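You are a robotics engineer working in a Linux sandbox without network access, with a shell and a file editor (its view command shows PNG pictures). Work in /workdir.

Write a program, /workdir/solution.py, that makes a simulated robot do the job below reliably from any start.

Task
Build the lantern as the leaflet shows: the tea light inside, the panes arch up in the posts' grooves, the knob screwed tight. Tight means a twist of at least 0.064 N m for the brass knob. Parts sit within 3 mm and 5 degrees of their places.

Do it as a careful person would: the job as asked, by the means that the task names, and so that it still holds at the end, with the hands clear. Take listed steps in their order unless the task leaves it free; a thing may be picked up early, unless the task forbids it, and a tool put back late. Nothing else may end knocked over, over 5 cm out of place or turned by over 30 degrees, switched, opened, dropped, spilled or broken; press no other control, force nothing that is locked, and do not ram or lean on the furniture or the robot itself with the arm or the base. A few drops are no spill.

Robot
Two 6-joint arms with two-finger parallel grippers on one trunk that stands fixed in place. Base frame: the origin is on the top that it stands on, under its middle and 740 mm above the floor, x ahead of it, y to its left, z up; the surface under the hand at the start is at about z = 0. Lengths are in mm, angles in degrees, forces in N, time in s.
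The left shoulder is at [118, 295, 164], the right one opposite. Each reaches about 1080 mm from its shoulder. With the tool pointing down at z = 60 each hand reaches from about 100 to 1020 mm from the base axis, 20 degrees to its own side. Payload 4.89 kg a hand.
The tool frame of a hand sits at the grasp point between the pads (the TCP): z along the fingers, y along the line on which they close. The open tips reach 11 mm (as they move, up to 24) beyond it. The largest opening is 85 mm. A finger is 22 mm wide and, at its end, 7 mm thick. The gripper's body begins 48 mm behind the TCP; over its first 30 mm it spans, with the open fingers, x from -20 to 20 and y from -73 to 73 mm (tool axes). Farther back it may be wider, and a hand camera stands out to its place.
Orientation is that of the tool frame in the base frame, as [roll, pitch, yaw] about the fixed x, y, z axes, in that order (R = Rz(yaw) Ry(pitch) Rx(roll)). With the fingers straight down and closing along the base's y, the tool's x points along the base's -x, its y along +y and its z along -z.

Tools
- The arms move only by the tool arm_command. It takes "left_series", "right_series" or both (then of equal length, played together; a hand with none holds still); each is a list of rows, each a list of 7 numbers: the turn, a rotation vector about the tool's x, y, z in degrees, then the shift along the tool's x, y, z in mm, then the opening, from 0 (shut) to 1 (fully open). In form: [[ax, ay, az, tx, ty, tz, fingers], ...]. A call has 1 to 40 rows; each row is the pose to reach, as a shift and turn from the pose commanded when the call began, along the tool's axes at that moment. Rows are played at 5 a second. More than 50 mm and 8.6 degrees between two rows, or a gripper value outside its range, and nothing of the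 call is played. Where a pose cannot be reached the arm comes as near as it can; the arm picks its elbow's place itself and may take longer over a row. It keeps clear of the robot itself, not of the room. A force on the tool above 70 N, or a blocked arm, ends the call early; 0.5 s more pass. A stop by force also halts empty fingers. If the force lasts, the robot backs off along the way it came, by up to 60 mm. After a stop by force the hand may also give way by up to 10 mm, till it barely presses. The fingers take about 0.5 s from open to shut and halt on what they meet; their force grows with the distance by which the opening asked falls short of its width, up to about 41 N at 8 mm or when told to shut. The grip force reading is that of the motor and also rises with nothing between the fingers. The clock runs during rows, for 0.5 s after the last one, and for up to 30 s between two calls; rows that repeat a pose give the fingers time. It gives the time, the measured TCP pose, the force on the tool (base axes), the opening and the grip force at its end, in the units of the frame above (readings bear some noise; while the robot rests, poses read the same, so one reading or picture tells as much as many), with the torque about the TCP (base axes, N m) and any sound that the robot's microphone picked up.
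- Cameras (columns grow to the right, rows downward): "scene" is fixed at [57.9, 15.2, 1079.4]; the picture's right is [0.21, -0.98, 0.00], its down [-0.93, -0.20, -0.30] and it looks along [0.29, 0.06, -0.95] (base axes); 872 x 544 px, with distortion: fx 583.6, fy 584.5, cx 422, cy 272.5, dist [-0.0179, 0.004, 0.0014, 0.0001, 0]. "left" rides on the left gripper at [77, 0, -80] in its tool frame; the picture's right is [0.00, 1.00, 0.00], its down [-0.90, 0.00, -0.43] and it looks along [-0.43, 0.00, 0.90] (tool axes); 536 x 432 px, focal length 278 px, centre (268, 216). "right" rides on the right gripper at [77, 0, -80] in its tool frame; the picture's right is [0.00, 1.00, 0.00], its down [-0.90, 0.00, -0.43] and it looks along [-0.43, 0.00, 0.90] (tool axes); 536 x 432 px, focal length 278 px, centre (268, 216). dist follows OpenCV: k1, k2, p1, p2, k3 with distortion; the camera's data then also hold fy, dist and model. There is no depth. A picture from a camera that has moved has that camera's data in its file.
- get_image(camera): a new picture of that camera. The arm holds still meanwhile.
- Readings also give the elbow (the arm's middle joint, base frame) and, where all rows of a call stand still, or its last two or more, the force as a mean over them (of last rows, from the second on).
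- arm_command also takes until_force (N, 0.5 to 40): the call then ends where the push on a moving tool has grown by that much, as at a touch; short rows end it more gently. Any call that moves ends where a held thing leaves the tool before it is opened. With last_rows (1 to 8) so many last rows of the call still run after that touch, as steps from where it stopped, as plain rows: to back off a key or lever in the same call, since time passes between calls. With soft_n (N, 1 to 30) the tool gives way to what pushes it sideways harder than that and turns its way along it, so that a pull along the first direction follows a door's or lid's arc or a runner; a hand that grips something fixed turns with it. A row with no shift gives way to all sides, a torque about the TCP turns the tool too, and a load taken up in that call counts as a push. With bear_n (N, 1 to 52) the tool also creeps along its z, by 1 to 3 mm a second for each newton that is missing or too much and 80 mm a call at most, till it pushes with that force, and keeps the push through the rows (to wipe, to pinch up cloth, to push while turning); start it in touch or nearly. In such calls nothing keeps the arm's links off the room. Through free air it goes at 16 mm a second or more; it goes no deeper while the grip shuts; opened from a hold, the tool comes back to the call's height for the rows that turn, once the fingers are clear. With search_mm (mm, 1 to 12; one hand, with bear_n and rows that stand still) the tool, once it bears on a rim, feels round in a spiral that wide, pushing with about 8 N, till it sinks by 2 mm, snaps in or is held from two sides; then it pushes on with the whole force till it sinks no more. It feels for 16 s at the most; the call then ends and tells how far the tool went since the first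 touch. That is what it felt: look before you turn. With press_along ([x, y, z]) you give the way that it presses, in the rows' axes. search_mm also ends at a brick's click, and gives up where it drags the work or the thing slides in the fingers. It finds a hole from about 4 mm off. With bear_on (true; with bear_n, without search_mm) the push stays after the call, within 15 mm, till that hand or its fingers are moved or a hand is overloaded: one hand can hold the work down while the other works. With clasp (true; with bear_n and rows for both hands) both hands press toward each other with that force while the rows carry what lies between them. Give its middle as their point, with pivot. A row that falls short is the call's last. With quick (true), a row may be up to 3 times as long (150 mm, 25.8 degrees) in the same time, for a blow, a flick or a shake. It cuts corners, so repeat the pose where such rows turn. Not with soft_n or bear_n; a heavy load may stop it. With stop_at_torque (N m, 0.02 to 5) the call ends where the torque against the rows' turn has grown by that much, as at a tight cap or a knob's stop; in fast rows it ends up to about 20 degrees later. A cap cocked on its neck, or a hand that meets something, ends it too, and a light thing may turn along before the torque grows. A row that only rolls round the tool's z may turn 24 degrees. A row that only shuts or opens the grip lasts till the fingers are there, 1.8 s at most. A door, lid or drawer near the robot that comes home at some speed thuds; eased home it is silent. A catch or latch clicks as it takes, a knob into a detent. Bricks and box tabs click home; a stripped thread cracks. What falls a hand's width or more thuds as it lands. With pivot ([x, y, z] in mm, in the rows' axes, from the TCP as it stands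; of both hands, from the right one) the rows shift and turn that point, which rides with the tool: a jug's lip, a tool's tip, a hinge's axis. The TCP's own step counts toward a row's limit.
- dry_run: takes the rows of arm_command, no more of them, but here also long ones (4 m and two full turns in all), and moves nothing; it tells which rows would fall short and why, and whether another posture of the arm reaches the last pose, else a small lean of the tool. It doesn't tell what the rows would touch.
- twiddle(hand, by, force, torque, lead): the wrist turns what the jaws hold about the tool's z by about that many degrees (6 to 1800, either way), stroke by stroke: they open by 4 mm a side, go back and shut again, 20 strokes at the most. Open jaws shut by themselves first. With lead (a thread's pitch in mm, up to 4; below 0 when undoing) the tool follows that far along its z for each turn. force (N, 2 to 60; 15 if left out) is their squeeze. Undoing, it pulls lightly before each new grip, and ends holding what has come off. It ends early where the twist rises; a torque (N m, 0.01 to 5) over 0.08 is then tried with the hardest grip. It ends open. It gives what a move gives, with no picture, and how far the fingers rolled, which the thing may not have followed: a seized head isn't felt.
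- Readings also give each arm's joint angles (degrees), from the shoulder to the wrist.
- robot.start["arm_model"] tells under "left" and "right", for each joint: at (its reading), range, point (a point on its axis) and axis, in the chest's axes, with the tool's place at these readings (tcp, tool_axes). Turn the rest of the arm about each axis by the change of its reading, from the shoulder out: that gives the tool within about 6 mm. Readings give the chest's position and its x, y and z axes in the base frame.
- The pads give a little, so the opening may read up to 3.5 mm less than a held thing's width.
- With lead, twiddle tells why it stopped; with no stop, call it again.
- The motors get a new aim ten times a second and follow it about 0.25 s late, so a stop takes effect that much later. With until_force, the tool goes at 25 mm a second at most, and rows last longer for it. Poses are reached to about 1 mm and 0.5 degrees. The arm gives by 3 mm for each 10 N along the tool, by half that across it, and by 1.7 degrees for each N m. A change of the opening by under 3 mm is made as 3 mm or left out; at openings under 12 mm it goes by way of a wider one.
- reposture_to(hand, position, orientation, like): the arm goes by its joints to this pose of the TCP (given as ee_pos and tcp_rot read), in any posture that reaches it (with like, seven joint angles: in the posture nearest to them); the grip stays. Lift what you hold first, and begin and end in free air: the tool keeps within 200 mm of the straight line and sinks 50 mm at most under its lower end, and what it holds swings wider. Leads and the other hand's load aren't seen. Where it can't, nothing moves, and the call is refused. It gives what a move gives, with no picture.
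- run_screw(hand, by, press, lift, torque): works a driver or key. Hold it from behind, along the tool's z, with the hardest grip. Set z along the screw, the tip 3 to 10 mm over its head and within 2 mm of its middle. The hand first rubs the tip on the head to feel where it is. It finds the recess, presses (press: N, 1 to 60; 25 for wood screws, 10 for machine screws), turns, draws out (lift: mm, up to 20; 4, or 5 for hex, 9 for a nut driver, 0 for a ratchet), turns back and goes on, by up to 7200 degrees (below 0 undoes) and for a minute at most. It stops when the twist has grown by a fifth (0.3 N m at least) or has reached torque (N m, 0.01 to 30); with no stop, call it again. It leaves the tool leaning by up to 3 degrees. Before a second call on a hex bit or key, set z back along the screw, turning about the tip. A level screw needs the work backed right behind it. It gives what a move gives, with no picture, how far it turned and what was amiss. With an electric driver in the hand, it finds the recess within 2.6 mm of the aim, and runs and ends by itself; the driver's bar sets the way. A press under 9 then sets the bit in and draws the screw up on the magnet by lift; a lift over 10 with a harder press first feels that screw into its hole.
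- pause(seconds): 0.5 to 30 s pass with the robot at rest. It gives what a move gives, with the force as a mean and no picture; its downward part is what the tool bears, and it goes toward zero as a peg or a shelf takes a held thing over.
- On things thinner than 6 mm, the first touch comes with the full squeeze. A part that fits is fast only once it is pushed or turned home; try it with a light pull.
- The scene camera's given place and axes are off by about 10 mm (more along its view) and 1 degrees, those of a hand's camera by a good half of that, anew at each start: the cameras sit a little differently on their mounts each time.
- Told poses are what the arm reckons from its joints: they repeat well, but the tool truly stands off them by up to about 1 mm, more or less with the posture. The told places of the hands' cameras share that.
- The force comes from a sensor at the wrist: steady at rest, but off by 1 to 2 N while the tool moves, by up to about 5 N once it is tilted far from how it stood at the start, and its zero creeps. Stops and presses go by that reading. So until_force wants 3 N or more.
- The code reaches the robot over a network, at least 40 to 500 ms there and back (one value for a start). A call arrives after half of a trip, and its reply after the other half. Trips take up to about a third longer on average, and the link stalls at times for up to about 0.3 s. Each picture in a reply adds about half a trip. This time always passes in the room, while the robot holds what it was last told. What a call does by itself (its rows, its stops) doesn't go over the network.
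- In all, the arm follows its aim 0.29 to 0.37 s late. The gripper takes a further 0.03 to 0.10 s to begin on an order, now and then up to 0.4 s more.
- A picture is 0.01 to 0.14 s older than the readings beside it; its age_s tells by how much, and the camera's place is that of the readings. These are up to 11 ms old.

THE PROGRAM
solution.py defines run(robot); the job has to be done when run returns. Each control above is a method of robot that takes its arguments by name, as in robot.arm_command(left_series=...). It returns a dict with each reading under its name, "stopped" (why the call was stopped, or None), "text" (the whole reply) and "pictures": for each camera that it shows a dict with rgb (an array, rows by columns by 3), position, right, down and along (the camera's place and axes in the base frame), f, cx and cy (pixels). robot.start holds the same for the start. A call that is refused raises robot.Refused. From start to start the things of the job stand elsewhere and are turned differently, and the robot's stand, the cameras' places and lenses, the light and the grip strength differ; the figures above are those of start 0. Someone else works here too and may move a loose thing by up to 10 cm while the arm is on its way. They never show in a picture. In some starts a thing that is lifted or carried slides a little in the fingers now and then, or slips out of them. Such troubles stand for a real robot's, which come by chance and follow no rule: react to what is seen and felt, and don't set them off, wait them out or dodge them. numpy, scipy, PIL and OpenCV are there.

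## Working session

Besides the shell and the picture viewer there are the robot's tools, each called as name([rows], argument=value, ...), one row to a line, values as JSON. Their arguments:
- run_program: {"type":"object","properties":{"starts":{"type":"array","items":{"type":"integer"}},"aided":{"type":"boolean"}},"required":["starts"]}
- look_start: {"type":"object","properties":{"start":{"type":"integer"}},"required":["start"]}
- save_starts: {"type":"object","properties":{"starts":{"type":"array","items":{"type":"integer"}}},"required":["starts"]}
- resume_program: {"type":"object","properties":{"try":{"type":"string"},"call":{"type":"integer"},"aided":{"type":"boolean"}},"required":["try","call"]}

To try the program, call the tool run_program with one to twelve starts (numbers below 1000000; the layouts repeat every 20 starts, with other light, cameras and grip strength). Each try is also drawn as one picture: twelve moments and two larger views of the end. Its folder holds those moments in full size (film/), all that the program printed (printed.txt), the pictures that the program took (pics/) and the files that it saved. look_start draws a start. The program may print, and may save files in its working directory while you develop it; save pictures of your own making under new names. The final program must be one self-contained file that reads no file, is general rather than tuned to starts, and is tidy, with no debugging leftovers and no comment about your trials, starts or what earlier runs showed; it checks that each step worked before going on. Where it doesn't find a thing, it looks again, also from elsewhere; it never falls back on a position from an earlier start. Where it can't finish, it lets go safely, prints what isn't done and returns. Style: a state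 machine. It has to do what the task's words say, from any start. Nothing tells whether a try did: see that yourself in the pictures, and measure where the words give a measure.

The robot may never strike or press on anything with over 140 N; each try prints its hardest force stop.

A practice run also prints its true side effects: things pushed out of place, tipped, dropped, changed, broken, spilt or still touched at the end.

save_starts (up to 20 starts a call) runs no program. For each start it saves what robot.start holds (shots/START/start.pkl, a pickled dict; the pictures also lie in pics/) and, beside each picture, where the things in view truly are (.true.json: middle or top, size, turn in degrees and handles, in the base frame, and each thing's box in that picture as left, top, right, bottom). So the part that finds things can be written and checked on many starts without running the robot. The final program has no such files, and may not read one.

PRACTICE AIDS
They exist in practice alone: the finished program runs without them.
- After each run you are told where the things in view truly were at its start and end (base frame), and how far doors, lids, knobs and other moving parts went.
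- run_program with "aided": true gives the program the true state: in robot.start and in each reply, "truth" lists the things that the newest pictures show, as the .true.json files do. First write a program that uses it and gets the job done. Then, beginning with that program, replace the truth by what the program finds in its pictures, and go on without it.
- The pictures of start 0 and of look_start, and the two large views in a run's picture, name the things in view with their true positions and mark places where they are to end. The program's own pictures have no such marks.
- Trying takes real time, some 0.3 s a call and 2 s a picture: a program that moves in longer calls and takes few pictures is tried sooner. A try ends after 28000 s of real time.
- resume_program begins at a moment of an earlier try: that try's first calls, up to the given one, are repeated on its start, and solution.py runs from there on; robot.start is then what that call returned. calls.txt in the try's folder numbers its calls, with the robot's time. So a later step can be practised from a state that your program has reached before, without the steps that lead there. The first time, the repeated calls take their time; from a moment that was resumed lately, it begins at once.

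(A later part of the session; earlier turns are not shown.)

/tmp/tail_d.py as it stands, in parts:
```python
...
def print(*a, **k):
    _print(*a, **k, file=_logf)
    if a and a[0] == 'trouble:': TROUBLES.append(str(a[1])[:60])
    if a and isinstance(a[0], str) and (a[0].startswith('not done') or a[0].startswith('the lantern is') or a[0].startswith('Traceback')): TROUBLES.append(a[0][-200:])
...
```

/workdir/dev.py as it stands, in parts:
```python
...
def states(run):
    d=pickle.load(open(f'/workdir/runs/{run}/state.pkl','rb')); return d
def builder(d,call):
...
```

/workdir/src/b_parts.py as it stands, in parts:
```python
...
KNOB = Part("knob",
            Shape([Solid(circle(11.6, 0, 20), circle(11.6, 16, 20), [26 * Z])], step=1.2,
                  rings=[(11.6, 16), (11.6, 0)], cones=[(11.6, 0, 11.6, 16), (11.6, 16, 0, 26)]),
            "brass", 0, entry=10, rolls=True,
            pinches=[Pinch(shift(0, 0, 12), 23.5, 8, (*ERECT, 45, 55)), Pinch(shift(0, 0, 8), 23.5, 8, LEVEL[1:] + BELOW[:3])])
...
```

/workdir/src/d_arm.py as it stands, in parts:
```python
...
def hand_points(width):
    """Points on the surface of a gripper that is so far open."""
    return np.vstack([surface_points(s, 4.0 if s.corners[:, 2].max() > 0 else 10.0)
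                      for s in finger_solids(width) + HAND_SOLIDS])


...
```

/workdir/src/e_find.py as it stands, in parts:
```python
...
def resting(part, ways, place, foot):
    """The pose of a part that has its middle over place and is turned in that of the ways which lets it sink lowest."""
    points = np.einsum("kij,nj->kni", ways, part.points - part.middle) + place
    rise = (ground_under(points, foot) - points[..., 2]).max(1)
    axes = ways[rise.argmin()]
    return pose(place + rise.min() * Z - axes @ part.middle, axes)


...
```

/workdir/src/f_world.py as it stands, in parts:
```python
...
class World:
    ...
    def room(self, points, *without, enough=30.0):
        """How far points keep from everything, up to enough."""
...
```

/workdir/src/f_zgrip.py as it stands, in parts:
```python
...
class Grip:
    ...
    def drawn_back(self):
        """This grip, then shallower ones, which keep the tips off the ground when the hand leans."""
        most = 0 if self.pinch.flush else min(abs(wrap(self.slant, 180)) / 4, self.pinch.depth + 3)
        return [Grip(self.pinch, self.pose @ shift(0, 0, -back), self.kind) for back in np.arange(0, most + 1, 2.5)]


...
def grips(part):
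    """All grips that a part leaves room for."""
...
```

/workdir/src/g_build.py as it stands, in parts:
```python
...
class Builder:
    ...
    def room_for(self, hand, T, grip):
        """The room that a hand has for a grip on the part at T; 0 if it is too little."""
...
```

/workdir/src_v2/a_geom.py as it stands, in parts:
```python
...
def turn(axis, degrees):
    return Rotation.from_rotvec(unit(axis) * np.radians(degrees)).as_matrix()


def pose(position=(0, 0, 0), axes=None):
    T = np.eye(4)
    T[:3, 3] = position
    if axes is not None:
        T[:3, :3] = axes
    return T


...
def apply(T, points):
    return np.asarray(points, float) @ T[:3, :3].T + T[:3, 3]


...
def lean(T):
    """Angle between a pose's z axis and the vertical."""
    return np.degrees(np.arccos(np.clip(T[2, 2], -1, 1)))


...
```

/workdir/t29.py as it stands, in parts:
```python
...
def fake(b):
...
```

```bash
cd /workdir && grep -h -B1 "STOP.*held thing left" runs/*/log.txt runs/*/printed.txt | grep -oE "^\[[a-z_]*\] call [0-9]+ t=[0-9]+ [a-z ]*|row [0-9]+|\[ *[0-9-].*\] " | paste - - - | cut -c1-140; cat /tmp/a.txt | grep start | tail -n +6; cat > t30.py <<'E'
from t29 import *
d=states('019_start12'); call=next(c for c,(nm,_,n) in sorted(d['saved'].items()) if nm=='approach' and builder(d,c).thing.part.name=='knob')
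b=fake(builder(d,call)); th=b.thing; th.fallen=True
for A,p in ((turn(Y,90),(300,230,0)),(turn(Y,139),(300,230,0))):
  th.pose=resting(KNOB,A[None],np.array(p,float),b.world.foot); h=b.rig.hands[0]
  for g in grips(KNOB):
    T=th.pose@g.pose
    if lean(T)>115 and abs(T[2,1])<.14:
        print(g.kind,'lean %.0f'%(180-lean(T)),[round(b.world.room(apply(th.pose@x.pose,hand_points(round(x.pinch.width))),th),1) for x in g.drawn_back()],[round(b.room_for(h,th.pose,x),1) for x in g.drawn_back()])
E
python3 t30.py
```

```text
[carry] call 67 t=110 candle holder left	row 6	[496.3  261.5  190.77] 
[ 0.03  0.65  0.   -1.98 -0.23  0.43] 	row 5	[ 380.65 -219.38  142.04] 
[put_down] call 729 t=1378 knob right	row 9	[ 331.93 -312.89   57.9 ] 
row 6	row 6	row 23
[ 239.11 -126.98  266.02] 	[3.07 0.02 0.02 0.74 4.43 0.51] 	row 5
[carry] call 296 t=474 pane right	row 18	[384.18 -35.06 284.69] 
[ 0.2  -0.09 -0.07  0.02  0.02  0.16] 	row 5	[ 242.64 -270.12  221.75] 
[carry] call 380 t=582 roof right	row 8	[ 318.11 -150.05  224.57] 
[carry] call 148 t=236 post left	row 12	[322.8  108.8  277.84] 
(0, 0, -55.0) lean 35 [0.0, np.float64(0.0), np.float64(0.5), np.float64(2.6), np.float64(4.6)] [0.0, 0.0, 0.0, np.float64(4.1), np.float64(6.1)]
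(0, 0, -45.0) lean 45 [np.float64(0.8), np.float64(0.1), np.float64(0.2), np.float64(1.2), np.float64(2.9)] [0.0, 0.0, 0.0, np.float64(2.5), np.float64(4.2)]
(0, 0, -32.0) lean 58 [np.float64(0.4), np.float64(0.7), np.float64(0.2), np.float64(0.4)] [0.0, 0.0, 0.0, 0.0]
(0, 0, 32.0) lean 58 [0.0, 0.0, 0.0, 0.0] [0.0, 0.0, 0.0, 0.0]
(0, 0, 45.0) lean 45 [np.float64(1.0), np.float64(0.3), np.float64(0.2), np.float64(1.2), np.float64(2.9)] [0.0, 0.0, 0.0, 0.0, 0.0]
(0, 0, 55.0) lean 35 [0.0, np.float64(0.0), np.float64(0.5), np.float64(2.6), np.float64(4.6)] [0.0, 0.0, 0.0, 0.0, 0.0]
(1, 0, -148.0) lean 58 [0.0, 0.0, 0.0, 0.0] [0.0, 0.0, 0.0, 0.0]
(1, 0, -135.0) lean 45 [np.float64(4.3), np.float64(6.0), np.float64(7.8), np.float64(9.6), np.float64(11.3)] [0.0, 0.0, 0.0, 0.0, 0.0]
(1, 0, -125.0) lean 35 [np.float64(4.5), np.float64(6.0), np.float64(7.4), np.float64(9.5), np.float64(11.1)] [0.0, 0.0, 0.0, 0.0, 0.0]
(1, 0, -110.0) lean 20 [np.float64(3.5), np.float64(5.2), np.float64(7.5), np.float64(9.2), np.float64(11.2)] [0.0, 0.0, 0.0, 0.0, 0.0]
(1, 0, -100.0) lean 10 [np.float64(2.6), np.float64(4.8), np.float64(6.9), np.float64(9.0), np.float64(11.2)] [np.float64(4.1), np.float64(6.3), np.float64(8.7), np.float64(10.6), np.float64(12.9)]
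(1, 0, -90.0) lean 0 [np.float64(1.3), np.float64(3.8), np.float64(6.3), np.float64(8.8), np.float64(11.3)] [np.float64(3.1), np.float64(5.6), np.float64(8.1), np.float64(10.6), np.float64(13.1)]
(1, 0, -80.0) lean 10 [np.float64(0.4), np.float64(2.0), np.float64(4.4), np.float64(6.9), np.float64(9.4)] [0.0, np.float64(3.8), np.float64(6.2), np.float64(8.7), np.float64(11.2)]
(1, 0, -70.0) lean 20 [np.float64(1.3), np.float64(1.4), np.float64(2.7), np.float64(5.1), np.float64(7.4)] [0.0, np.float64(2.1), np.float64(4.4), np.float64(6.8), np.float64(9.1)]
(1, 0, 70.0) lean 20 [np.float64(1.6), np.float64(1.4), np.float64(2.7), np.float64(5.1), np.float64(7.4)] [0.0, np.float64(2.1), np.float64(4.4), np.float64(6.8), np.float64(9.1)]
(1, 0, 80.0) lean 10 [np.float64(0.4), np.float64(2.0), np.float64(4.4), np.float64(6.9), np.float64(9.4)] [0.0, np.float64(3.8), np.float64(6.2), np.float64(8.7), np.float64(11.2)]
(1, 0, 90.0) lean 0 [np.float64(1.3), np.float64(3.8), np.float64(6.3), np.float64(8.8), np.float64(11.3)] [np.float64(3.1), np.float64(5.6), np.float64(8.1), np.float64(10.6), np.float64(13.1)]
(1, 0, 100.0) lean 10 [np.float64(2.6), np.float64(4.8), np.float64(6.9), np.float64(9.0), np.float64(11.2)] [np.float64(4.1), np.float64(6.3), np.float64(8.7), np.float64(10.6), np.float64(12.9)]
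(1, 0, 110.0) lean 20 [np.float64(3.5), np.float64(5.2), np.float64(7.5), np.float64(9.2), np.float64(11.2)] [0.0, 0.0, 0.0, 0.0, 0.0]
(1, 0, 125.0) lean 35 [np.float64(4.5), np.float64(5.9), np.float64(7.4), np.float64(9.5), np.float64(11.1)] [0.0, 0.0, 0.0, 0.0, 0.0]
(1, 0, 135.0) lean 45 [np.float64(4.3), np.float64(6.0), np.float64(7.8), np.float64(9.6), np.float64(11.3)] [0.0, 0.0, 0.0, 0.0, 0.0]
(1, 0, 148.0) lean 58 [np.float64(4.2), np.float64(5.8), np.float64(7.7), np.float64(9.5)] [0.0, 0.0, 0.0, 0.0]
(1, 0, -164.0) lean 25 [np.float64(6.0), np.float64(8.2)] [0.0, 0.0]
(1, 0, -164.0) lean 57 [np.float64(5.1), np.float64(6.4)] [0.0, 0.0]
(1, 0, -148.0) lean 9 [np.float64(6.0), np.float64(8.2), np.float64(10.5), np.float64(12.6)] [np.float64(7.5), np.float64(9.8), np.float64(11.9), np.float64(14.2)]
(1, 0, -135.0) lean 4 [np.float64(4.9), np.float64(7.4), np.float64(9.9), np.float64(12.4), np.float64(14.9)] [np.float64(6.7), np.float64(9.2), np.float64(11.7), np.float64(14.2), np.float64(16.7)]
(1, 0, -125.0) lean 14 [np.float64(3.2), np.float64(5.6), np.float64(8.1), np.float64(10.5), np.float64(12.9)] [np.float64(5.0), np.float64(7.4), np.float64(9.8), np.float64(12.3), np.float64(14.7)]
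(1, 0, -110.0) lean 29 [np.float64(2.4), np.float64(3.5), np.float64(5.7), np.float64(7.9), np.float64(10.0)] [np.float64(2.9), np.float64(5.1), np.float64(7.3), np.float64(9.5), np.float64(11.6)]
(1, 0, -100.0) lean 39 [np.float64(3.2), np.float64(3.1), np.float64(4.4), np.float64(6.3), np.float64(8.3)] [np.float64(3.4), np.float64(3.8), np.float64(5.8), np.float64(7.7), np.float64(9.7)]
(1, 0, -90.0) lean 49 [np.float64(4.1), np.float64(4.0), np.float64(3.3), np.float64(5.0), np.float64(6.6)] [np.float64(3.5), np.float64(3.7), np.float64(4.5), np.float64(6.2), np.float64(7.8)]
(1, 0, -80.0) lean 59 [np.float64(3.6), np.float64(3.9), np.float64(4.4), np.float64(3.9), np.float64(5.2)] [np.float64(4.5), np.float64(4.1), np.float64(3.6), np.float64(4.9), np.float64(6.2)]
(1, 0, 80.0) lean 59 [0.0, 0.0, 0.0, 0.0, 0.0] [0.0, 0.0, 0.0, 0.0, 0.0]
(1, 0, 90.0) lean 49 [np.float64(4.1), np.float64(4.2), np.float64(3.3), np.float64(5.0), np.float64(6.6)] [0.0, 0.0, 0.0, 0.0, 0.0]
(1, 0, 100.0) lean 39 [np.float64(3.4), np.float64(3.1), np.float64(4.4), np.float64(6.3), np.float64(8.3)] [0.0, 0.0, 0.0, 0.0, 0.0]
(1, 0, 110.0) lean 29 [np.float64(2.4), np.float64(3.5), np.float64(5.7), np.float64(7.9), np.float64(10.0)] [0.0, 0.0, 0.0, 0.0, 0.0]
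(1, 0, 125.0) lean 14 [np.float64(3.2), np.float64(5.6), np.float64(8.1), np.float64(10.5), np.float64(12.9)] [np.float64(5.0), np.float64(7.4), np.float64(9.8), np.float64(12.3), np.float64(14.7)]
(1, 0, 135.0) lean 4 [np.float64(4.9), np.float64(7.4), np.float64(9.9), np.float64(12.4), np.float64(14.9)] [np.float64(6.7), np.float64(9.2), np.float64(11.7), np.float64(14.2), np.float64(16.7)]
(1, 0, 148.0) lean 9 [np.float64(5.9), np.float64(8.2), np.float64(10.5), np.float64(12.6)] [np.float64(7.5), np.float64(9.8), np.float64(11.9), np.float64(14.2)]
(1, 0, 164.0) lean 57 [np.float64(0.4), np.float64(1.8)] [0.0, 0.0]
(1, 0, 164.0) lean 25 [np.float64(6.0), np.float64(8.2)] [0.0, 0.0]
```

```bash
cd /workdir; ls; wc -l src/*.py; cat mk.sh; cat tail.py
```

```text
__pycache__
body.py
body2.py
crop.py
dev.py
drop.sh
drops.sh
lib0.py
mk.sh
pics
res.sh
runs
shots
show.py
solution.py
src
src_v1
src_v2
start0
summ.sh
t1.py
t10.py
t11.py
t12.py
t13.py
t14.py
t15.py
t16.py
t17.py
t18.py
t19.py
t2.py
t20.py
t21.py
t22.py
t23.py
t24.py
t25.py
t26.py
t27.py
t28.py
t29.py
t3.py
t30.py
t4.py
t5.py
t6.py
t7.py
t8.py
t9.py
tail.py
v
   215 src/a_geom.py
   134 src/b_parts.py
   246 src/c_fit.py
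   258 src/d_arm.py
   288 src/e_find.py
   165 src/f_world.py
    87 src/f_zgrip.py
   653 src/g_build.py
  2046 total
#!/bin/bash
# mk.sh body.py : all of src + a body
cd /workdir; cat src/[a-y]_*.py "$@" > solution.py; python3 -m py_compile solution.py


# ---- development hooks
import pickle, time, os, sys, traceback
np.set_printoptions(precision=2, suppress=True, linewidth=170)
RESUME = None
T0 = time.time()
DROP = None
ATTEMPTS = 10
_print, _logf = print, open('log.txt', 'w', buffering=1)
TROUBLES = []
def print(*a, **k):
    _print(*a, **k, file=_logf)
    if a and a[0] == 'trouble:': TROUBLES.append(str(a[1])[:60])
    if a and isinstance(a[0], str) and (a[0].startswith('not done') or a[0].startswith('the lantern is') or a[0].startswith('Traceback')): TROUBLES.append(a[0][-200:])
LOG = dict(calls=0, shots=[], fits=0)
_call, _fit = Rig.call, fit


def call(self, name, **a):
    LOG['calls'] += 1
    if self.read['time'] > 3600 or LOG['calls'] > 3000 or time.process_time() > 700 or time.time() - T0 > 2700: raise RuntimeError('dev limit')
    r = _call(self, name, **a)
    if r.get('stopped') and 'as much as was asked' not in r['stopped']:
        b = LOG.get('b'); print('   STOP', name, r['stopped'][:200], b.hand.tool[:3, 3] if b and b.hand else '', [l for l in r['text'].split('\n') if 'sound' in l])
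    if 'stop_at_torque' in a: print('   torque', r['stopped'], r['left_moment'], r['right_moment'], [l for l in r['text'].split('\n') if 'sound' in l])
    if name == 'twiddle': print('   twiddle', [l for l in r['text'].split('\n') if 'rolled' in l or 'strokes' in l or 'sound' in l])
    if name == 'dry_run' and 'short' in r['text']: print('   dry:', r['text'][:150])
    return r
Rig.call = call


def draw(view, bodies, others):
    k = 2
    im = cv2.resize((255 * (view.rgb[:, :, ::-1] / 255.) ** 0.75).astype(np.uint8), None, fx=k, fy=k, interpolation=cv2.INTER_CUBIC)
    for b in bodies:
        rest = list(others) + [(o.shape.solids, o.pose) for o in bodies if o is not b]
        p, uv, n = visible_edges(view, view.camera, b, rest)
        if not len(p): continue
        off, st = edge_offsets(view, uv, n, 2)
        for q, o, s in zip(uv, off, st):
            cv2.circle(im, tuple(np.round(((q + .5) * k - .5) * 16).astype(int)), 14, (0, 255, 0) if (s > 1.5 and abs(o) < 0.8) else (0, 0, 255), -1, cv2.LINE_AA, 4)
    return im


def fit(views, bodies, others=(), reaches=(8, 5, 3, 2), cameras=None):
    _fit(views, bodies, others, reaches, cameras)
    who = sys._getframe(1).f_code.co_name
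    if who not in ('refit', 'unravel'):
        for b in bodies: print('     fit', who, 'pic', getattr(views[-1], 'n', '?'), b.x, 'sup %.2f/%d' % (b.support, b.seen), 'sd', b.spread)
        if who == 'calibrate': print('     mount', cameras[0][0].x, cameras[0][0].spread)
        elif who in ('check_hold', 'seat_in', 'release', 'verify'):
            LOG['fits'] += 1
            for v in views: cv2.imwrite('f%03d_%s_%s.jpg' % (getattr(v, 'n', 0), who, LOG['fits']), draw(v, bodies, others))


_look = Hand.look
def look(self):
    v = _look(self)
    b = LOG.get('b')
    if b and b.hold is not None and self is b.hand and self.rig.read.get('truth'):
        T = self.tool @ b.hold; c = apply(T, b.thing.part.shape.corners[:, 2].max() / 2 * Z)
        for t in sorted([t for t in self.rig.read['truth'] if b.thing.part.name in t['name']], key=lambda t: np.linalg.norm(t['centre'] - c))[:1]:
            print('     true-held', self.tool[:3, :3].T @ (t['centre'] - c), 'tilt', t['tilt'], 'vs %.1f' % lean(T), 'w', self.width)
    v.n = len(LOG['shots']); v.truth = self.rig.read.get('truth'); v.side = self.side; v.call = LOG['calls']
    LOG['shots'].append(dict(rgb=v.rgb, camera=v.camera, tool=v.tool, focal=v.focal, centre=v.centre, side=v.side, truth=v.truth,
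                             widths=[h.width for h in self.rig.hands], tools=[h.tool for h in self.rig.hands]))
    return v
Hand.look = look

STATES = 'survey choose find find_in_rack search examine approach grasp carry put_down insert screw resume_screwing release verify finish recover give_up hand_over'.split()
def traced(name):
    inner = getattr(Builder, name)
    def state(self):
        t = time.process_time()
        print('[%s] call %d t=%.0f %s %s' % (name, LOG['calls'], self.rig.read['time'], self.thing.part.name if self.thing else '', self.hand.side if self.hand else ''))
        save(self, name)
        if name == 'choose' and DROP and DROP[2] and LOG.get('drops') == set(): print('the lantern is cut short'); return None
        try:
            return inner(self)
        finally:
            if time.process_time() - t > 3: print('   cpu %.1f' % (time.process_time() - t))
            if self.thing and self.thing.pose is not None and name in ('find', 'find_in_rack', 'search', 'examine', 'release', 'put_down'):
                T = self.thing.pose; c = apply(T, self.thing.part.shape.corners[:, 2].max() / 2 * Z)
                tr = [t for t in self.rig.read.get('truth') or [] if self.thing.part.name in t['name']]
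                print('   at', c, 'lean %.1f yaw %.1f' % (lean(T), heading(T)), [(t['centre'], t['tilt'], t['yaw']) for t in sorted(tr, key=lambda t: np.linalg.norm(t['centre'] - c))[:1]])
    setattr(Builder, name, state)
for n in STATES:
    if hasattr(Builder, n): traced(n)

_go = Pilot.go
def go(self, hand, goal, onward=(), load=()):
    b = LOG.get('b')
    if DROP and len(load) and sys._getframe(1).f_code.co_name == 'carry':
        k = b.steps.index(b.step)
        if 'rng' not in LOG:
            LOG['rng'] = rng = np.random.default_rng(abs(int(b.rig.hands[0].mount[0, 3] * 1e4)) + DROP[1])
            LOG['drops'] = {int(rng.choice(group)) for group in DROP[0]}
            print('DROPS', LOG['drops'])
        if k in LOG['drops']:
            goals = self.way(hand, goal, onward, load)
            if goals is None: return False
            LOG['drops'].discard(k)
            poses = hand.route(goals)
            n = 1 + int(LOG['rng'].random() ** 1.3 * len(poses))
            hand.play(poses[:n])
            print('DROP', b.thing.part.name, n, 'of', len(poses), 'at', apply(hand.tool @ b.hold, b.thing.part.middle))
            hand.set_fingers(b.grip.pinch.width + 8)
            raise Trouble('forced drop')
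    return _go(self, hand, goal, onward, load)
Pilot.go = go

PARTS = dict((p.name, p) for p in (HOLDER, LIGHT, POST, PANE, FRAME, ROOF, KNOB))
SAVED = {}
class Keep(pickle.Pickler):
    def persistent_id(self, o):
        if isinstance(o, Part): return ('part', o.name)
        if o is LOG.get('robot') or o is LOG['robot'].Refused: return ('robot', o is LOG['robot'])
        if isinstance(o, View): return ('view', getattr(o, 'n', -1))
        if isinstance(o, type) and o.__name__ in globals() and globals()[o.__name__] is o and o.__module__ == Builder.__module__: return ('class', o.__name__)
def save(b, name):
    import io
    f = io.BytesIO(); read = b.rig.read; b.rig.read = {k: v for k, v in read.items() if k != 'pictures'}
    try: Keep(f).dump(b.__dict__)
    finally: b.rig.read = read
    SAVED[LOG['calls']] = (name, f.getvalue(), len(LOG['shots']))
def view_of(s, n):
    v = View(dict(rgb=s['rgb'], right=s['camera'][:3, 0], down=s['camera'][:3, 1], along=s['camera'][:3, 2], position=s['camera'][:3, 3], f=s['focal'][0], fy=s['focal'][1], cx=s['centre'][0] + .5, cy=s['centre'][1] + .5),
             [(finger_solids(w) + ([] if np.allclose(T, s['tool']) else HAND_SOLIDS), T) for w, T in zip(s['widths'], s['tools'])])
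    v.tool, v.n, v.truth, v.side = s['tool'], n, s['truth'], s['side']
    return v
def restore(path, call, robot):
    import io
    d = pickle.load(open(path, 'rb')); name, blob, n = d['saved'][call]
    class Get(pickle.Unpickler):
        def persistent_load(self, p):
            return {'part': lambda: PARTS[p[1]], 'robot': lambda: robot if p[1] else getattr(robot, 'Refused', Exception), 'class': lambda: globals()[p[1]],
                    'view': lambda: view_of(d['shots'][p[1]], p[1]) if p[1] >= 0 else None}[p[0]]()
    b = Builder.__new__(Builder); b.__dict__.update(Get(io.BytesIO(blob)).load())
    LOG['calls'], LOG['shots'] = call, d['shots'][:n]
    SAVED.update({k: v for k, v in d['saved'].items() if k <= call})
    return b, name


def run(robot):
    LOG['robot'] = robot
    try:
        if RESUME:
            b, name = restore(RESUME[0], RESUME[1], robot)
            b.rig.read.update(robot.start)
            for old, new in zip(b.steps, leaflet_steps()): old.seat = new.seat
            b.survey, real = getattr(b, name), b.survey
            first = b.survey
            def once():
                del b.__dict__['survey']
                return first()
            b.survey = once
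        else:
            b = Builder(robot)
        LOG['b'] = b
        b.run()
    except Exception:
        print(traceback.format_exc())
    finally:
        pickle.dump(dict(saved=SAVED, shots=LOG['shots']), open('state.pkl', 'wb'))
        print('calls', LOG['calls'], 'pictures', len(LOG['shots']), 'cpu %.0f real %.0f' % (time.process_time(), time.time() - T0))
        _print(len(TROUBLES) - 1, 'troubles;', TROUBLES[-1:])
```

```bash
cd /workdir; cat src/a_geom.py src/b_parts.py
```

```text
import contextlib
import functools
import itertools

import cv2
import numpy as np
from scipy import ndimage
from scipy.spatial import ConvexHull, cKDTree
from scipy.spatial.transform import Rotation

# ------------------------------------------------------------------ geometry

X, Y, Z = np.eye(3)


def unit(v):
    v = np.asarray(v, float)
    return v / max(np.linalg.norm(v), 1e-12)


def turn(axis, degrees):
    return Rotation.from_rotvec(unit(axis) * np.radians(degrees)).as_matrix()


def pose(position=(0, 0, 0), axes=None):
    T = np.eye(4)
    T[:3, 3] = position
    if axes is not None:
        T[:3, :3] = axes
    return T


def spin(axis, degrees):
    return pose(axes=turn(axis, degrees))


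def shift(x, y, z):
    return pose((x, y, z))


def inv(T):
    return pose(-T[:3, :3].T @ T[:3, 3], T[:3, :3].T)


def apply(T, points):
    return np.asarray(points, float) @ T[:3, :3].T + T[:3, 3]


def rotvec(R):
    return Rotation.from_matrix(R[:3, :3]).as_rotvec(degrees=True)


def twist(x):
    """Pose from a shift (mm) and a rotation vector (degrees)."""
    return pose(x[:3], Rotation.from_rotvec(x[3:], degrees=True).as_matrix())


def untwist(T):
    return np.r_[T[:3, 3], rotvec(T)]


def wrap(angle, period=360.0):
    return (angle + period / 2) % period - period / 2


def swing(a, b):
    """The smallest rotation that takes direction a to direction b."""
    a, b = unit(a), unit(b)
    axis = np.cross(a, b)
    if np.linalg.norm(axis) < 1e-9:
        return np.eye(3) if a @ b > 0 else turn(np.cross(a, (0.3, 0.5, 0.8)), 180)
    return turn(axis, np.degrees(np.arctan2(np.linalg.norm(axis), a @ b)))


def lean(T):
    """Angle between a pose's z axis and the vertical."""
    return np.degrees(np.arccos(np.clip(T[2, 2], -1, 1)))


def heading(T):
    """Turn of a pose about the vertical, once its lean is taken out."""
    R = swing(T[:3, 2], Z) @ T[:3, :3]
    return np.degrees(np.arctan2(R[1, 0], R[0, 0]))


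def upright(position, yaw=0.0):
    return pose(position, turn(Z, yaw))


def gap(A, B):
    """Distance (mm) and angle (degrees) between two poses."""
    return np.linalg.norm(A[:3, 3] - B[:3, 3]), np.linalg.norm(rotvec(inv(A) @ B))


def raised(T, height):
    return shift(0, 0, height) @ T


def level_match(points, seen):
    """The level shift and turn that take points nearest to where they are seen."""
    a, b = points - points.mean(0), seen - seen.mean(0)
    yaw = np.degrees(np.arctan2(np.cross(a, b)[:, 2].sum(), (a * b)[:, :2].sum()))
    return upright((*seen.mean(0)[:2], 0), yaw) @ shift(*-points.mean(0)[:2], 0)


def square(side, z, at=(0, 0)):
    h = side / 2
    return np.array([(at[0] + a * h, at[1] + b * h, z) for a, b in ((1, 1), (-1, 1), (-1, -1), (1, -1))])


def circle(radius, z, n=36):
    a = np.arange(n) * 2 * np.pi / n
    return np.c_[radius * np.cos(a), radius * np.sin(a), np.full(n, float(z))]


class Solid:
    """A convex body, given by its corners."""

    def __init__(self, *corners):
        self.corners = np.vstack(corners).astype(float)
        self.planes = np.unique(np.round(ConvexHull(self.corners).equations, 5), axis=0)
        self.low, self.high = self.corners.min(0), self.corners.max(0)
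        self.middle = (self.low + self.high) / 2

    def distance(self, points):
        """A lower bound of the points' distance; below 0 inside."""
        return (points @ self.planes[:, :3].T + self.planes[:, 3]).max(1)

    def blocks(self, eye, points, grow):
        """Which of the sight lines from eye to points pass through the body."""
        start = self.planes[:, :3] @ eye + self.planes[:, 3] - grow
        rate = (points - eye) @ self.planes[:, :3].T
        rate[np.abs(rate) < 1e-9] = 1e-9
        t = -start / rate
        enter = np.where(rate < 0, t, 0).max(1).clip(0)
        leave = np.where(rate > 0, t, 1).min(1).clip(None, 1)
        return enter < leave


def box(x0, x1, y0, y1, z0, z1):
    return Solid(list(itertools.product((x0, x1), (y0, y1), (z0, z1))))


def drum(r0, z0, r1, z1):
    return Solid(circle(r0, z0, 20), circle(r1, z1, 20))


def quarters(solid):
    return [Solid(apply(spin(Z, 90 * k), solid.corners)) for k in range(4)]


def surface_points(solid, spacing):
    """Points spread over a solid's surface, its corners among them."""
    points = []
    for triangle in solid.corners[ConvexHull(solid.corners).simplices]:
        n = int(np.ceil(np.linalg.norm(triangle - np.roll(triangle, 1, 0), axis=1).max() / spacing))
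        points += [np.array([i, j, n - i - j]) @ triangle / n for i in range(n + 1) for j in range(n + 1 - i)]
    points = np.array(points)
    _, first = np.unique(np.round((points - solid.middle) / (0.8 * spacing)), axis=0, return_index=True)
    return np.vstack([solid.corners, points[first]])


class Shape:
    """A part's solids, and the edges by which it is found in pictures.

    loops and lines are straight edges, rings are (radius, z), cones are
    (r0, z0, r1, z1) whose outlines depend on the view. An outlined shape is
    one box, of which only the outline counts."""

    def __init__(self, solids, loops=(), lines=(), rings=(), cones=(), outlined=False, step=2.5):
        self.solids, self.cones, self.outlined, self.step = solids, cones, outlined, step
        lines = list(lines) + [(p[i - 1], p[i]) for p in loops for i in range(len(p))]
        self.fixed = [self._line(a, b) for a, b in lines]
        for radius, z in rings:
            points = circle(radius, z, max(12, int(2 * np.pi * radius / step)))
            self.fixed.append((points, np.cross(Z, points) / radius))
        self.corners = np.vstack([s.corners for s in solids])

    def _line(self, a, b):
        a, b = np.asarray(a, float), np.asarray(b, float)
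        n = max(1, int(np.linalg.norm(b - a) / self.step))
        return a + np.outer((np.arange(n) + 0.5) / n, b - a), np.tile(unit(b - a), (n, 1))

    def edges(self, eye):
        """Points on the edges, their directions and the numbers of their edges."""
        runs = []
        for r0, z0, r1, z1 in self.cones:
            reach = (r0 + (r1 - r0) * (eye[2] - z0) / (z1 - z0)) / max(np.hypot(*eye[:2]), 1e-6)
            for side in (-1, 1) if abs(reach) < 1 else ():
                a = np.arctan2(eye[1], eye[0]) + side * np.arccos(reach)
                out = np.array([np.cos(a), np.sin(a), 0])
                runs.append(self._line(r0 * out + z0 * Z, r1 * out + z1 * Z))
        if self.outlined:
            ends = np.array([self.corners.min(0), self.corners.max(0)])
            facing = np.array([eye < ends[0], eye > ends[1]])
            for axis, i, j in itertools.product(range(3), range(2), range(2)):
                u, v = (axis + 1) % 3, (axis + 2) % 3
                if facing[i, u] != facing[j, v]:
                    line = ends.copy()
                    line[:, u], line[:, v] = ends[i, u], ends[j, v]
                    runs.append(self._line(*line))
        runs += self.fixed
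        return (np.vstack([r[0] for r in runs]), np.vstack([r[1] for r in runs]),
                np.concatenate([np.full(len(r[0]), i) for i, r in enumerate(runs)]))


def hidden(things, eye, points, grow):
    """Which points are hidden from eye by things, a list of (solids, pose)."""
    out = np.zeros(len(points), bool)
    for solids, T in things:
        local_eye, local = apply(inv(T), eye), apply(inv(T), points)
        for solid in solids:
            out |= solid.blocks(local_eye, local, grow)
    return out

# ------------------------------------------------------------------ the kit
# Each part's frame lies in the middle of its underside, z up; the foot's lies
# in the middle of its top, with x away from the robot and y toward the posts.

BOARD_TOP, FOOT_TOP = 9.0, 29.0
CORNERS = [(40, 40), (-40, 40), (-40, -40), (40, -40)]
GROOVE = [(8, 1.5), (3.5, 1.5), (3.5, -1.5), (8, -1.5)]
POST_OUTLINE = [(8, -8)] + GROOVE[::-1] + [(8, 8)] + [(y, x) for x, y in GROOVE] + [(-8, 8), (-8, -8)]
POST_STANDS = [(60, 180), (60, 250), (-10, 180), (-10, 250)]
PANE_STANDS = [(-5, -165), (65, -165), (-5, -275), (65, -275)]


def ring_wall(outer, inner, z0, z1):
    a, b = circle(outer, 0, 12), circle(inner / np.cos(np.pi / 12), 0, 12)
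    return [Solid(*[np.array([a[i - 1], a[i], b[i - 1], b[i]]) + z * Z for z in (z0, z1)]) for i in range(12)]


def uprights(low, high):
    return list(zip(low, high))


FOOT = Shape([box(-58, 58, -58, 58, -20, 0)],
             loops=[square(116, 0), square(116, -20)] + [square(16.4, 0, c) for c in CORNERS], rings=[(22.4, 0)])
BOARD = box(-150, 130, -330, 330, -29, -20)
RACKS = [box(-30, 80, 160, 270, -20, -8)] + [box(x - 12, x + 12, y - 44, y + 44, -20, -2) for x, y in PANE_STANDS]
LEAFLET = Solid([(x, y, z) for y in (-210, 210) for x, z in ((0, 0), (193, 265), (193, 0))])
LEAFLET_AHEAD = 155.0


class Pinch:
    """A place where a part can be held.

    frame   in the part, with y along the line on which the fingers close and z toward the hand
    depth   how far the finger tips reach past it
    tilts   by which the hand may lean about that y, either way
    flush   whether the tips have to stand on the ground"""

    def __init__(self, frame, width, depth, tilts, flush=False):
        self.frame, self.width, self.depth, self.tilts, self.flush = frame, width, depth, tilts, flush
        self.opening = min(width + 18, 80)


class Part:
    """A kind of part: how it looks, where it is held and how it goes in.

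    turns     in how many turns about its axis it is alike (0: round)
    entry     how far above its seat it first meets what takes it
    pinches   where it can be held; by the first it is seated
    hull      solids that stand for it in outlines and in collision checks
    patches   solids that show its colour
    marks     further (colour, point) pairs that tell one end from the other"""

    def __init__(self, name, shape, colour, turns, entry, pinches, hull=None, patches=None, marks=(), rolls=False):
        self.name, self.shape, self.colour, self.turns = name, shape, colour, turns
        self.entry, self.pinches, self.marks, self.rolls = entry, pinches, marks, rolls
        self.hull = hull or shape.solids
        self.size = np.linalg.norm(np.ptp(shape.corners, axis=0))
        self.points = np.vstack([surface_points(s, self.size / 25) for s in self.hull])
        self.middle = np.array([0, 0, self.hull[0].middle[2]])
        self.radius = np.hypot(*self.points[:, :2].T).max()
        self.envelope = Solid(*[s.corners for s in self.hull])
        self.area = ConvexHull(self.envelope.corners).area / 4
        self.flip = pose(2 * self.middle) @ spin(X, 180)
        probes = np.vstack([s.middle + 0.9 * (surface_points(s, self.size / 25) - s.middle) for s in patches or self.hull])
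        self.probes = np.random.default_rng(0).permutation(probes)[:80]


ERECT, LEVEL, BELOW = (0, 8, 16, 24, 32), (55, 70, 80, 90, 100, 110, 125), (135, 148, 164, 180)

HOLDER = Part("candle holder",
              Shape([drum(21.9, 0, 21.9, 2.5)] + ring_wall(21.9, 19.7, 0, 20), step=2.0,
                    rings=[(21.9, 20), (21.9, 0), (19.6, 20), (19.6, 2.5)], cones=[(21.9, 0, 21.9, 20)]),
              "brass", 0, entry=7, hull=[drum(22, 0, 22, 20)], rolls=True,
              pinches=[Pinch(shift(0, 0, 17), 44, 7.5, ERECT), Pinch(shift(0, 0, 10), 44, 8, (45, *LEVEL)),
                       Pinch(shift(0, 0, 3), 44, 6, BELOW)])
LIGHT = Part("tea light",
             Shape([drum(18.8, 0, 18.8, 36), drum(5, 36, 3, 54)], step=2.0,
                   rings=[(18.8, 36), (18.8, 0)], cones=[(18.8, 0, 18.8, 36)]),
             "pale", 0, entry=17.5, hull=[drum(19, 0, 19, 36)], rolls=True,
             marks=[("wood", (0, 0, 43)), ("wood", (0, 0, 46))],
             pinches=[Pinch(shift(0, 0, 29), 38, 8, (*ERECT, 45, 55)), Pinch(shift(0, 0, 18), 38, 8, LEVEL[1:]),
                      Pinch(shift(0, 0, 7), 38, 8, BELOW)])
POST = Part("post",
            Shape([box(-8, 8, -8, 8, 0, 120)], step=1.5, lines=uprights(square(16, 0), square(16, 120)),
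                  loops=[[(x, y, 120) for x, y in POST_OUTLINE], square(16, 0)]),
            "pale", 4, entry=15,
            pinches=[Pinch(shift(0, 0, 108), 16, 14, ERECT), Pinch(shift(0, 0, 12), 16, 14, BELOW),
                     *(Pinch(shift(0, 0, z), 16, 6, (45, *LEVEL)) for z in (40, 60, 80, 20, 100))])
PANE = Part("pane", Shape([box(-36, 36, -1, 1, 0, 104)], outlined=True, step=1.5),
            "red", 2, entry=105, marks=[("red", (x, 0, 84)) for x in (-20, 20)],
            patches=[box(*x, -1, 1, *z) for x, z in (((-36, -24), (0, 104)), ((24, 36), (0, 104)),
                                                     ((-24, 24), (0, 11)), ((-24, 24), (88, 104)))],
            pinches=[Pinch(shift(0, 0, 96), 2, 12, ERECT), Pinch(shift(0, 0, 8), 2, 12, BELOW),
                     *(Pinch(shift(28, 0, z), 2, 10, (45, *LEVEL, 135)) for z in (12, 45, 92)),
                     *(Pinch(upright((0, 0, z), 90), 72, 1, (80, 90, 100), flush=True) for z in (50, 25)),
                     *(Pinch(upright((0, 0, z), 90), 72, 5, (25, 45, 65, 115, 135, 155)) for z in (80, 52, 24))])
FRAME = Part("frame",
             Shape(quarters(box(30, 53, -53, 53, 10, 14)) + quarters(box(49, 53, -53, 53, 0, 14)),
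                   loops=[square(106, 14), square(106, 0), square(60, 14), square(98, 0), square(60, 10)],
                   lines=uprights(square(106, 0), square(106, 14))),
             "pale", 4, entry=9, hull=quarters(box(30, 53, -53, 53, 0, 14)),
             pinches=[Pinch(shift(0, 41.5, 11), 23, 7.5, ERECT), Pinch(shift(0, 51, 3), 4, 4, BELOW[2:]),
                      Pinch(shift(0, 48, 7) @ spin(X, -90), 14, 8, ERECT)])
ROOF_BODY = [Solid(square(94, 8), square(94, 10), square(30, 33.5)), Solid(square(30, 33.5), square(30, 48))]
ROOF = Part("roof",
            Shape(ROOF_BODY + [Solid(square(59, 0), square(59, 8)), drum(3, 48, 3, 58)],
                  loops=[square(94, 10), square(30, 33.5), square(30, 48), square(59, 0)],
                  lines=uprights(square(94, 10), square(30, 33.5)) + uprights(square(30, 33.5), square(30, 48))),
            "green", 4, entry=8, hull=ROOF_BODY + [Solid(square(59, 0), square(59, 8))],
            pinches=[Pinch(shift(0, 0, 44), 30, 8, ERECT), Pinch(shift(0, 0, 3), 59, 3.5, (164, 172, 180))])
KNOB = Part("knob",
            Shape([Solid(circle(11.6, 0, 20), circle(11.6, 16, 20), [26 * Z])], step=1.2,
                  rings=[(11.6, 16), (11.6, 0)], cones=[(11.6, 0, 11.6, 16), (11.6, 16, 0, 26)]),
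            "brass", 0, entry=10, rolls=True,
            pinches=[Pinch(shift(0, 0, 12), 23.5, 8, (*ERECT, 45, 55)), Pinch(shift(0, 0, 8), 23.5, 8, LEVEL[1:] + BELOW[:3])])


class Step:
    """A step of the leaflet: a part, its seat in the foot's frame and the earlier steps that carry it."""

    def __init__(self, part, seat, carriers=()):
        self.part, self.seat, self.carriers = part, seat, carriers
        self.thing = None


def leaflet_steps():
    holder = Step(HOLDER, shift(0, 0, -7))
    light = Step(LIGHT, shift(0, 0, -4.5), [holder])
    posts = [Step(POST, upright((x, y, -15), 180 + 90 * k)) for k, (x, y) in enumerate(CORNERS)]
    panes = [Step(PANE, spin(Z, 90 * k) @ shift(0, 40, 0), [posts[k], posts[(k + 1) % 4]]) for k in range(4)]
    frame = Step(FRAME, shift(0, 0, 96), posts)
    roof = Step(ROOF, shift(0, 0, 103), [frame])
    knob = Step(KNOB, shift(0, 0, 151), [roof])
    return [holder, light, *posts, *panes, frame, roof, knob]
```

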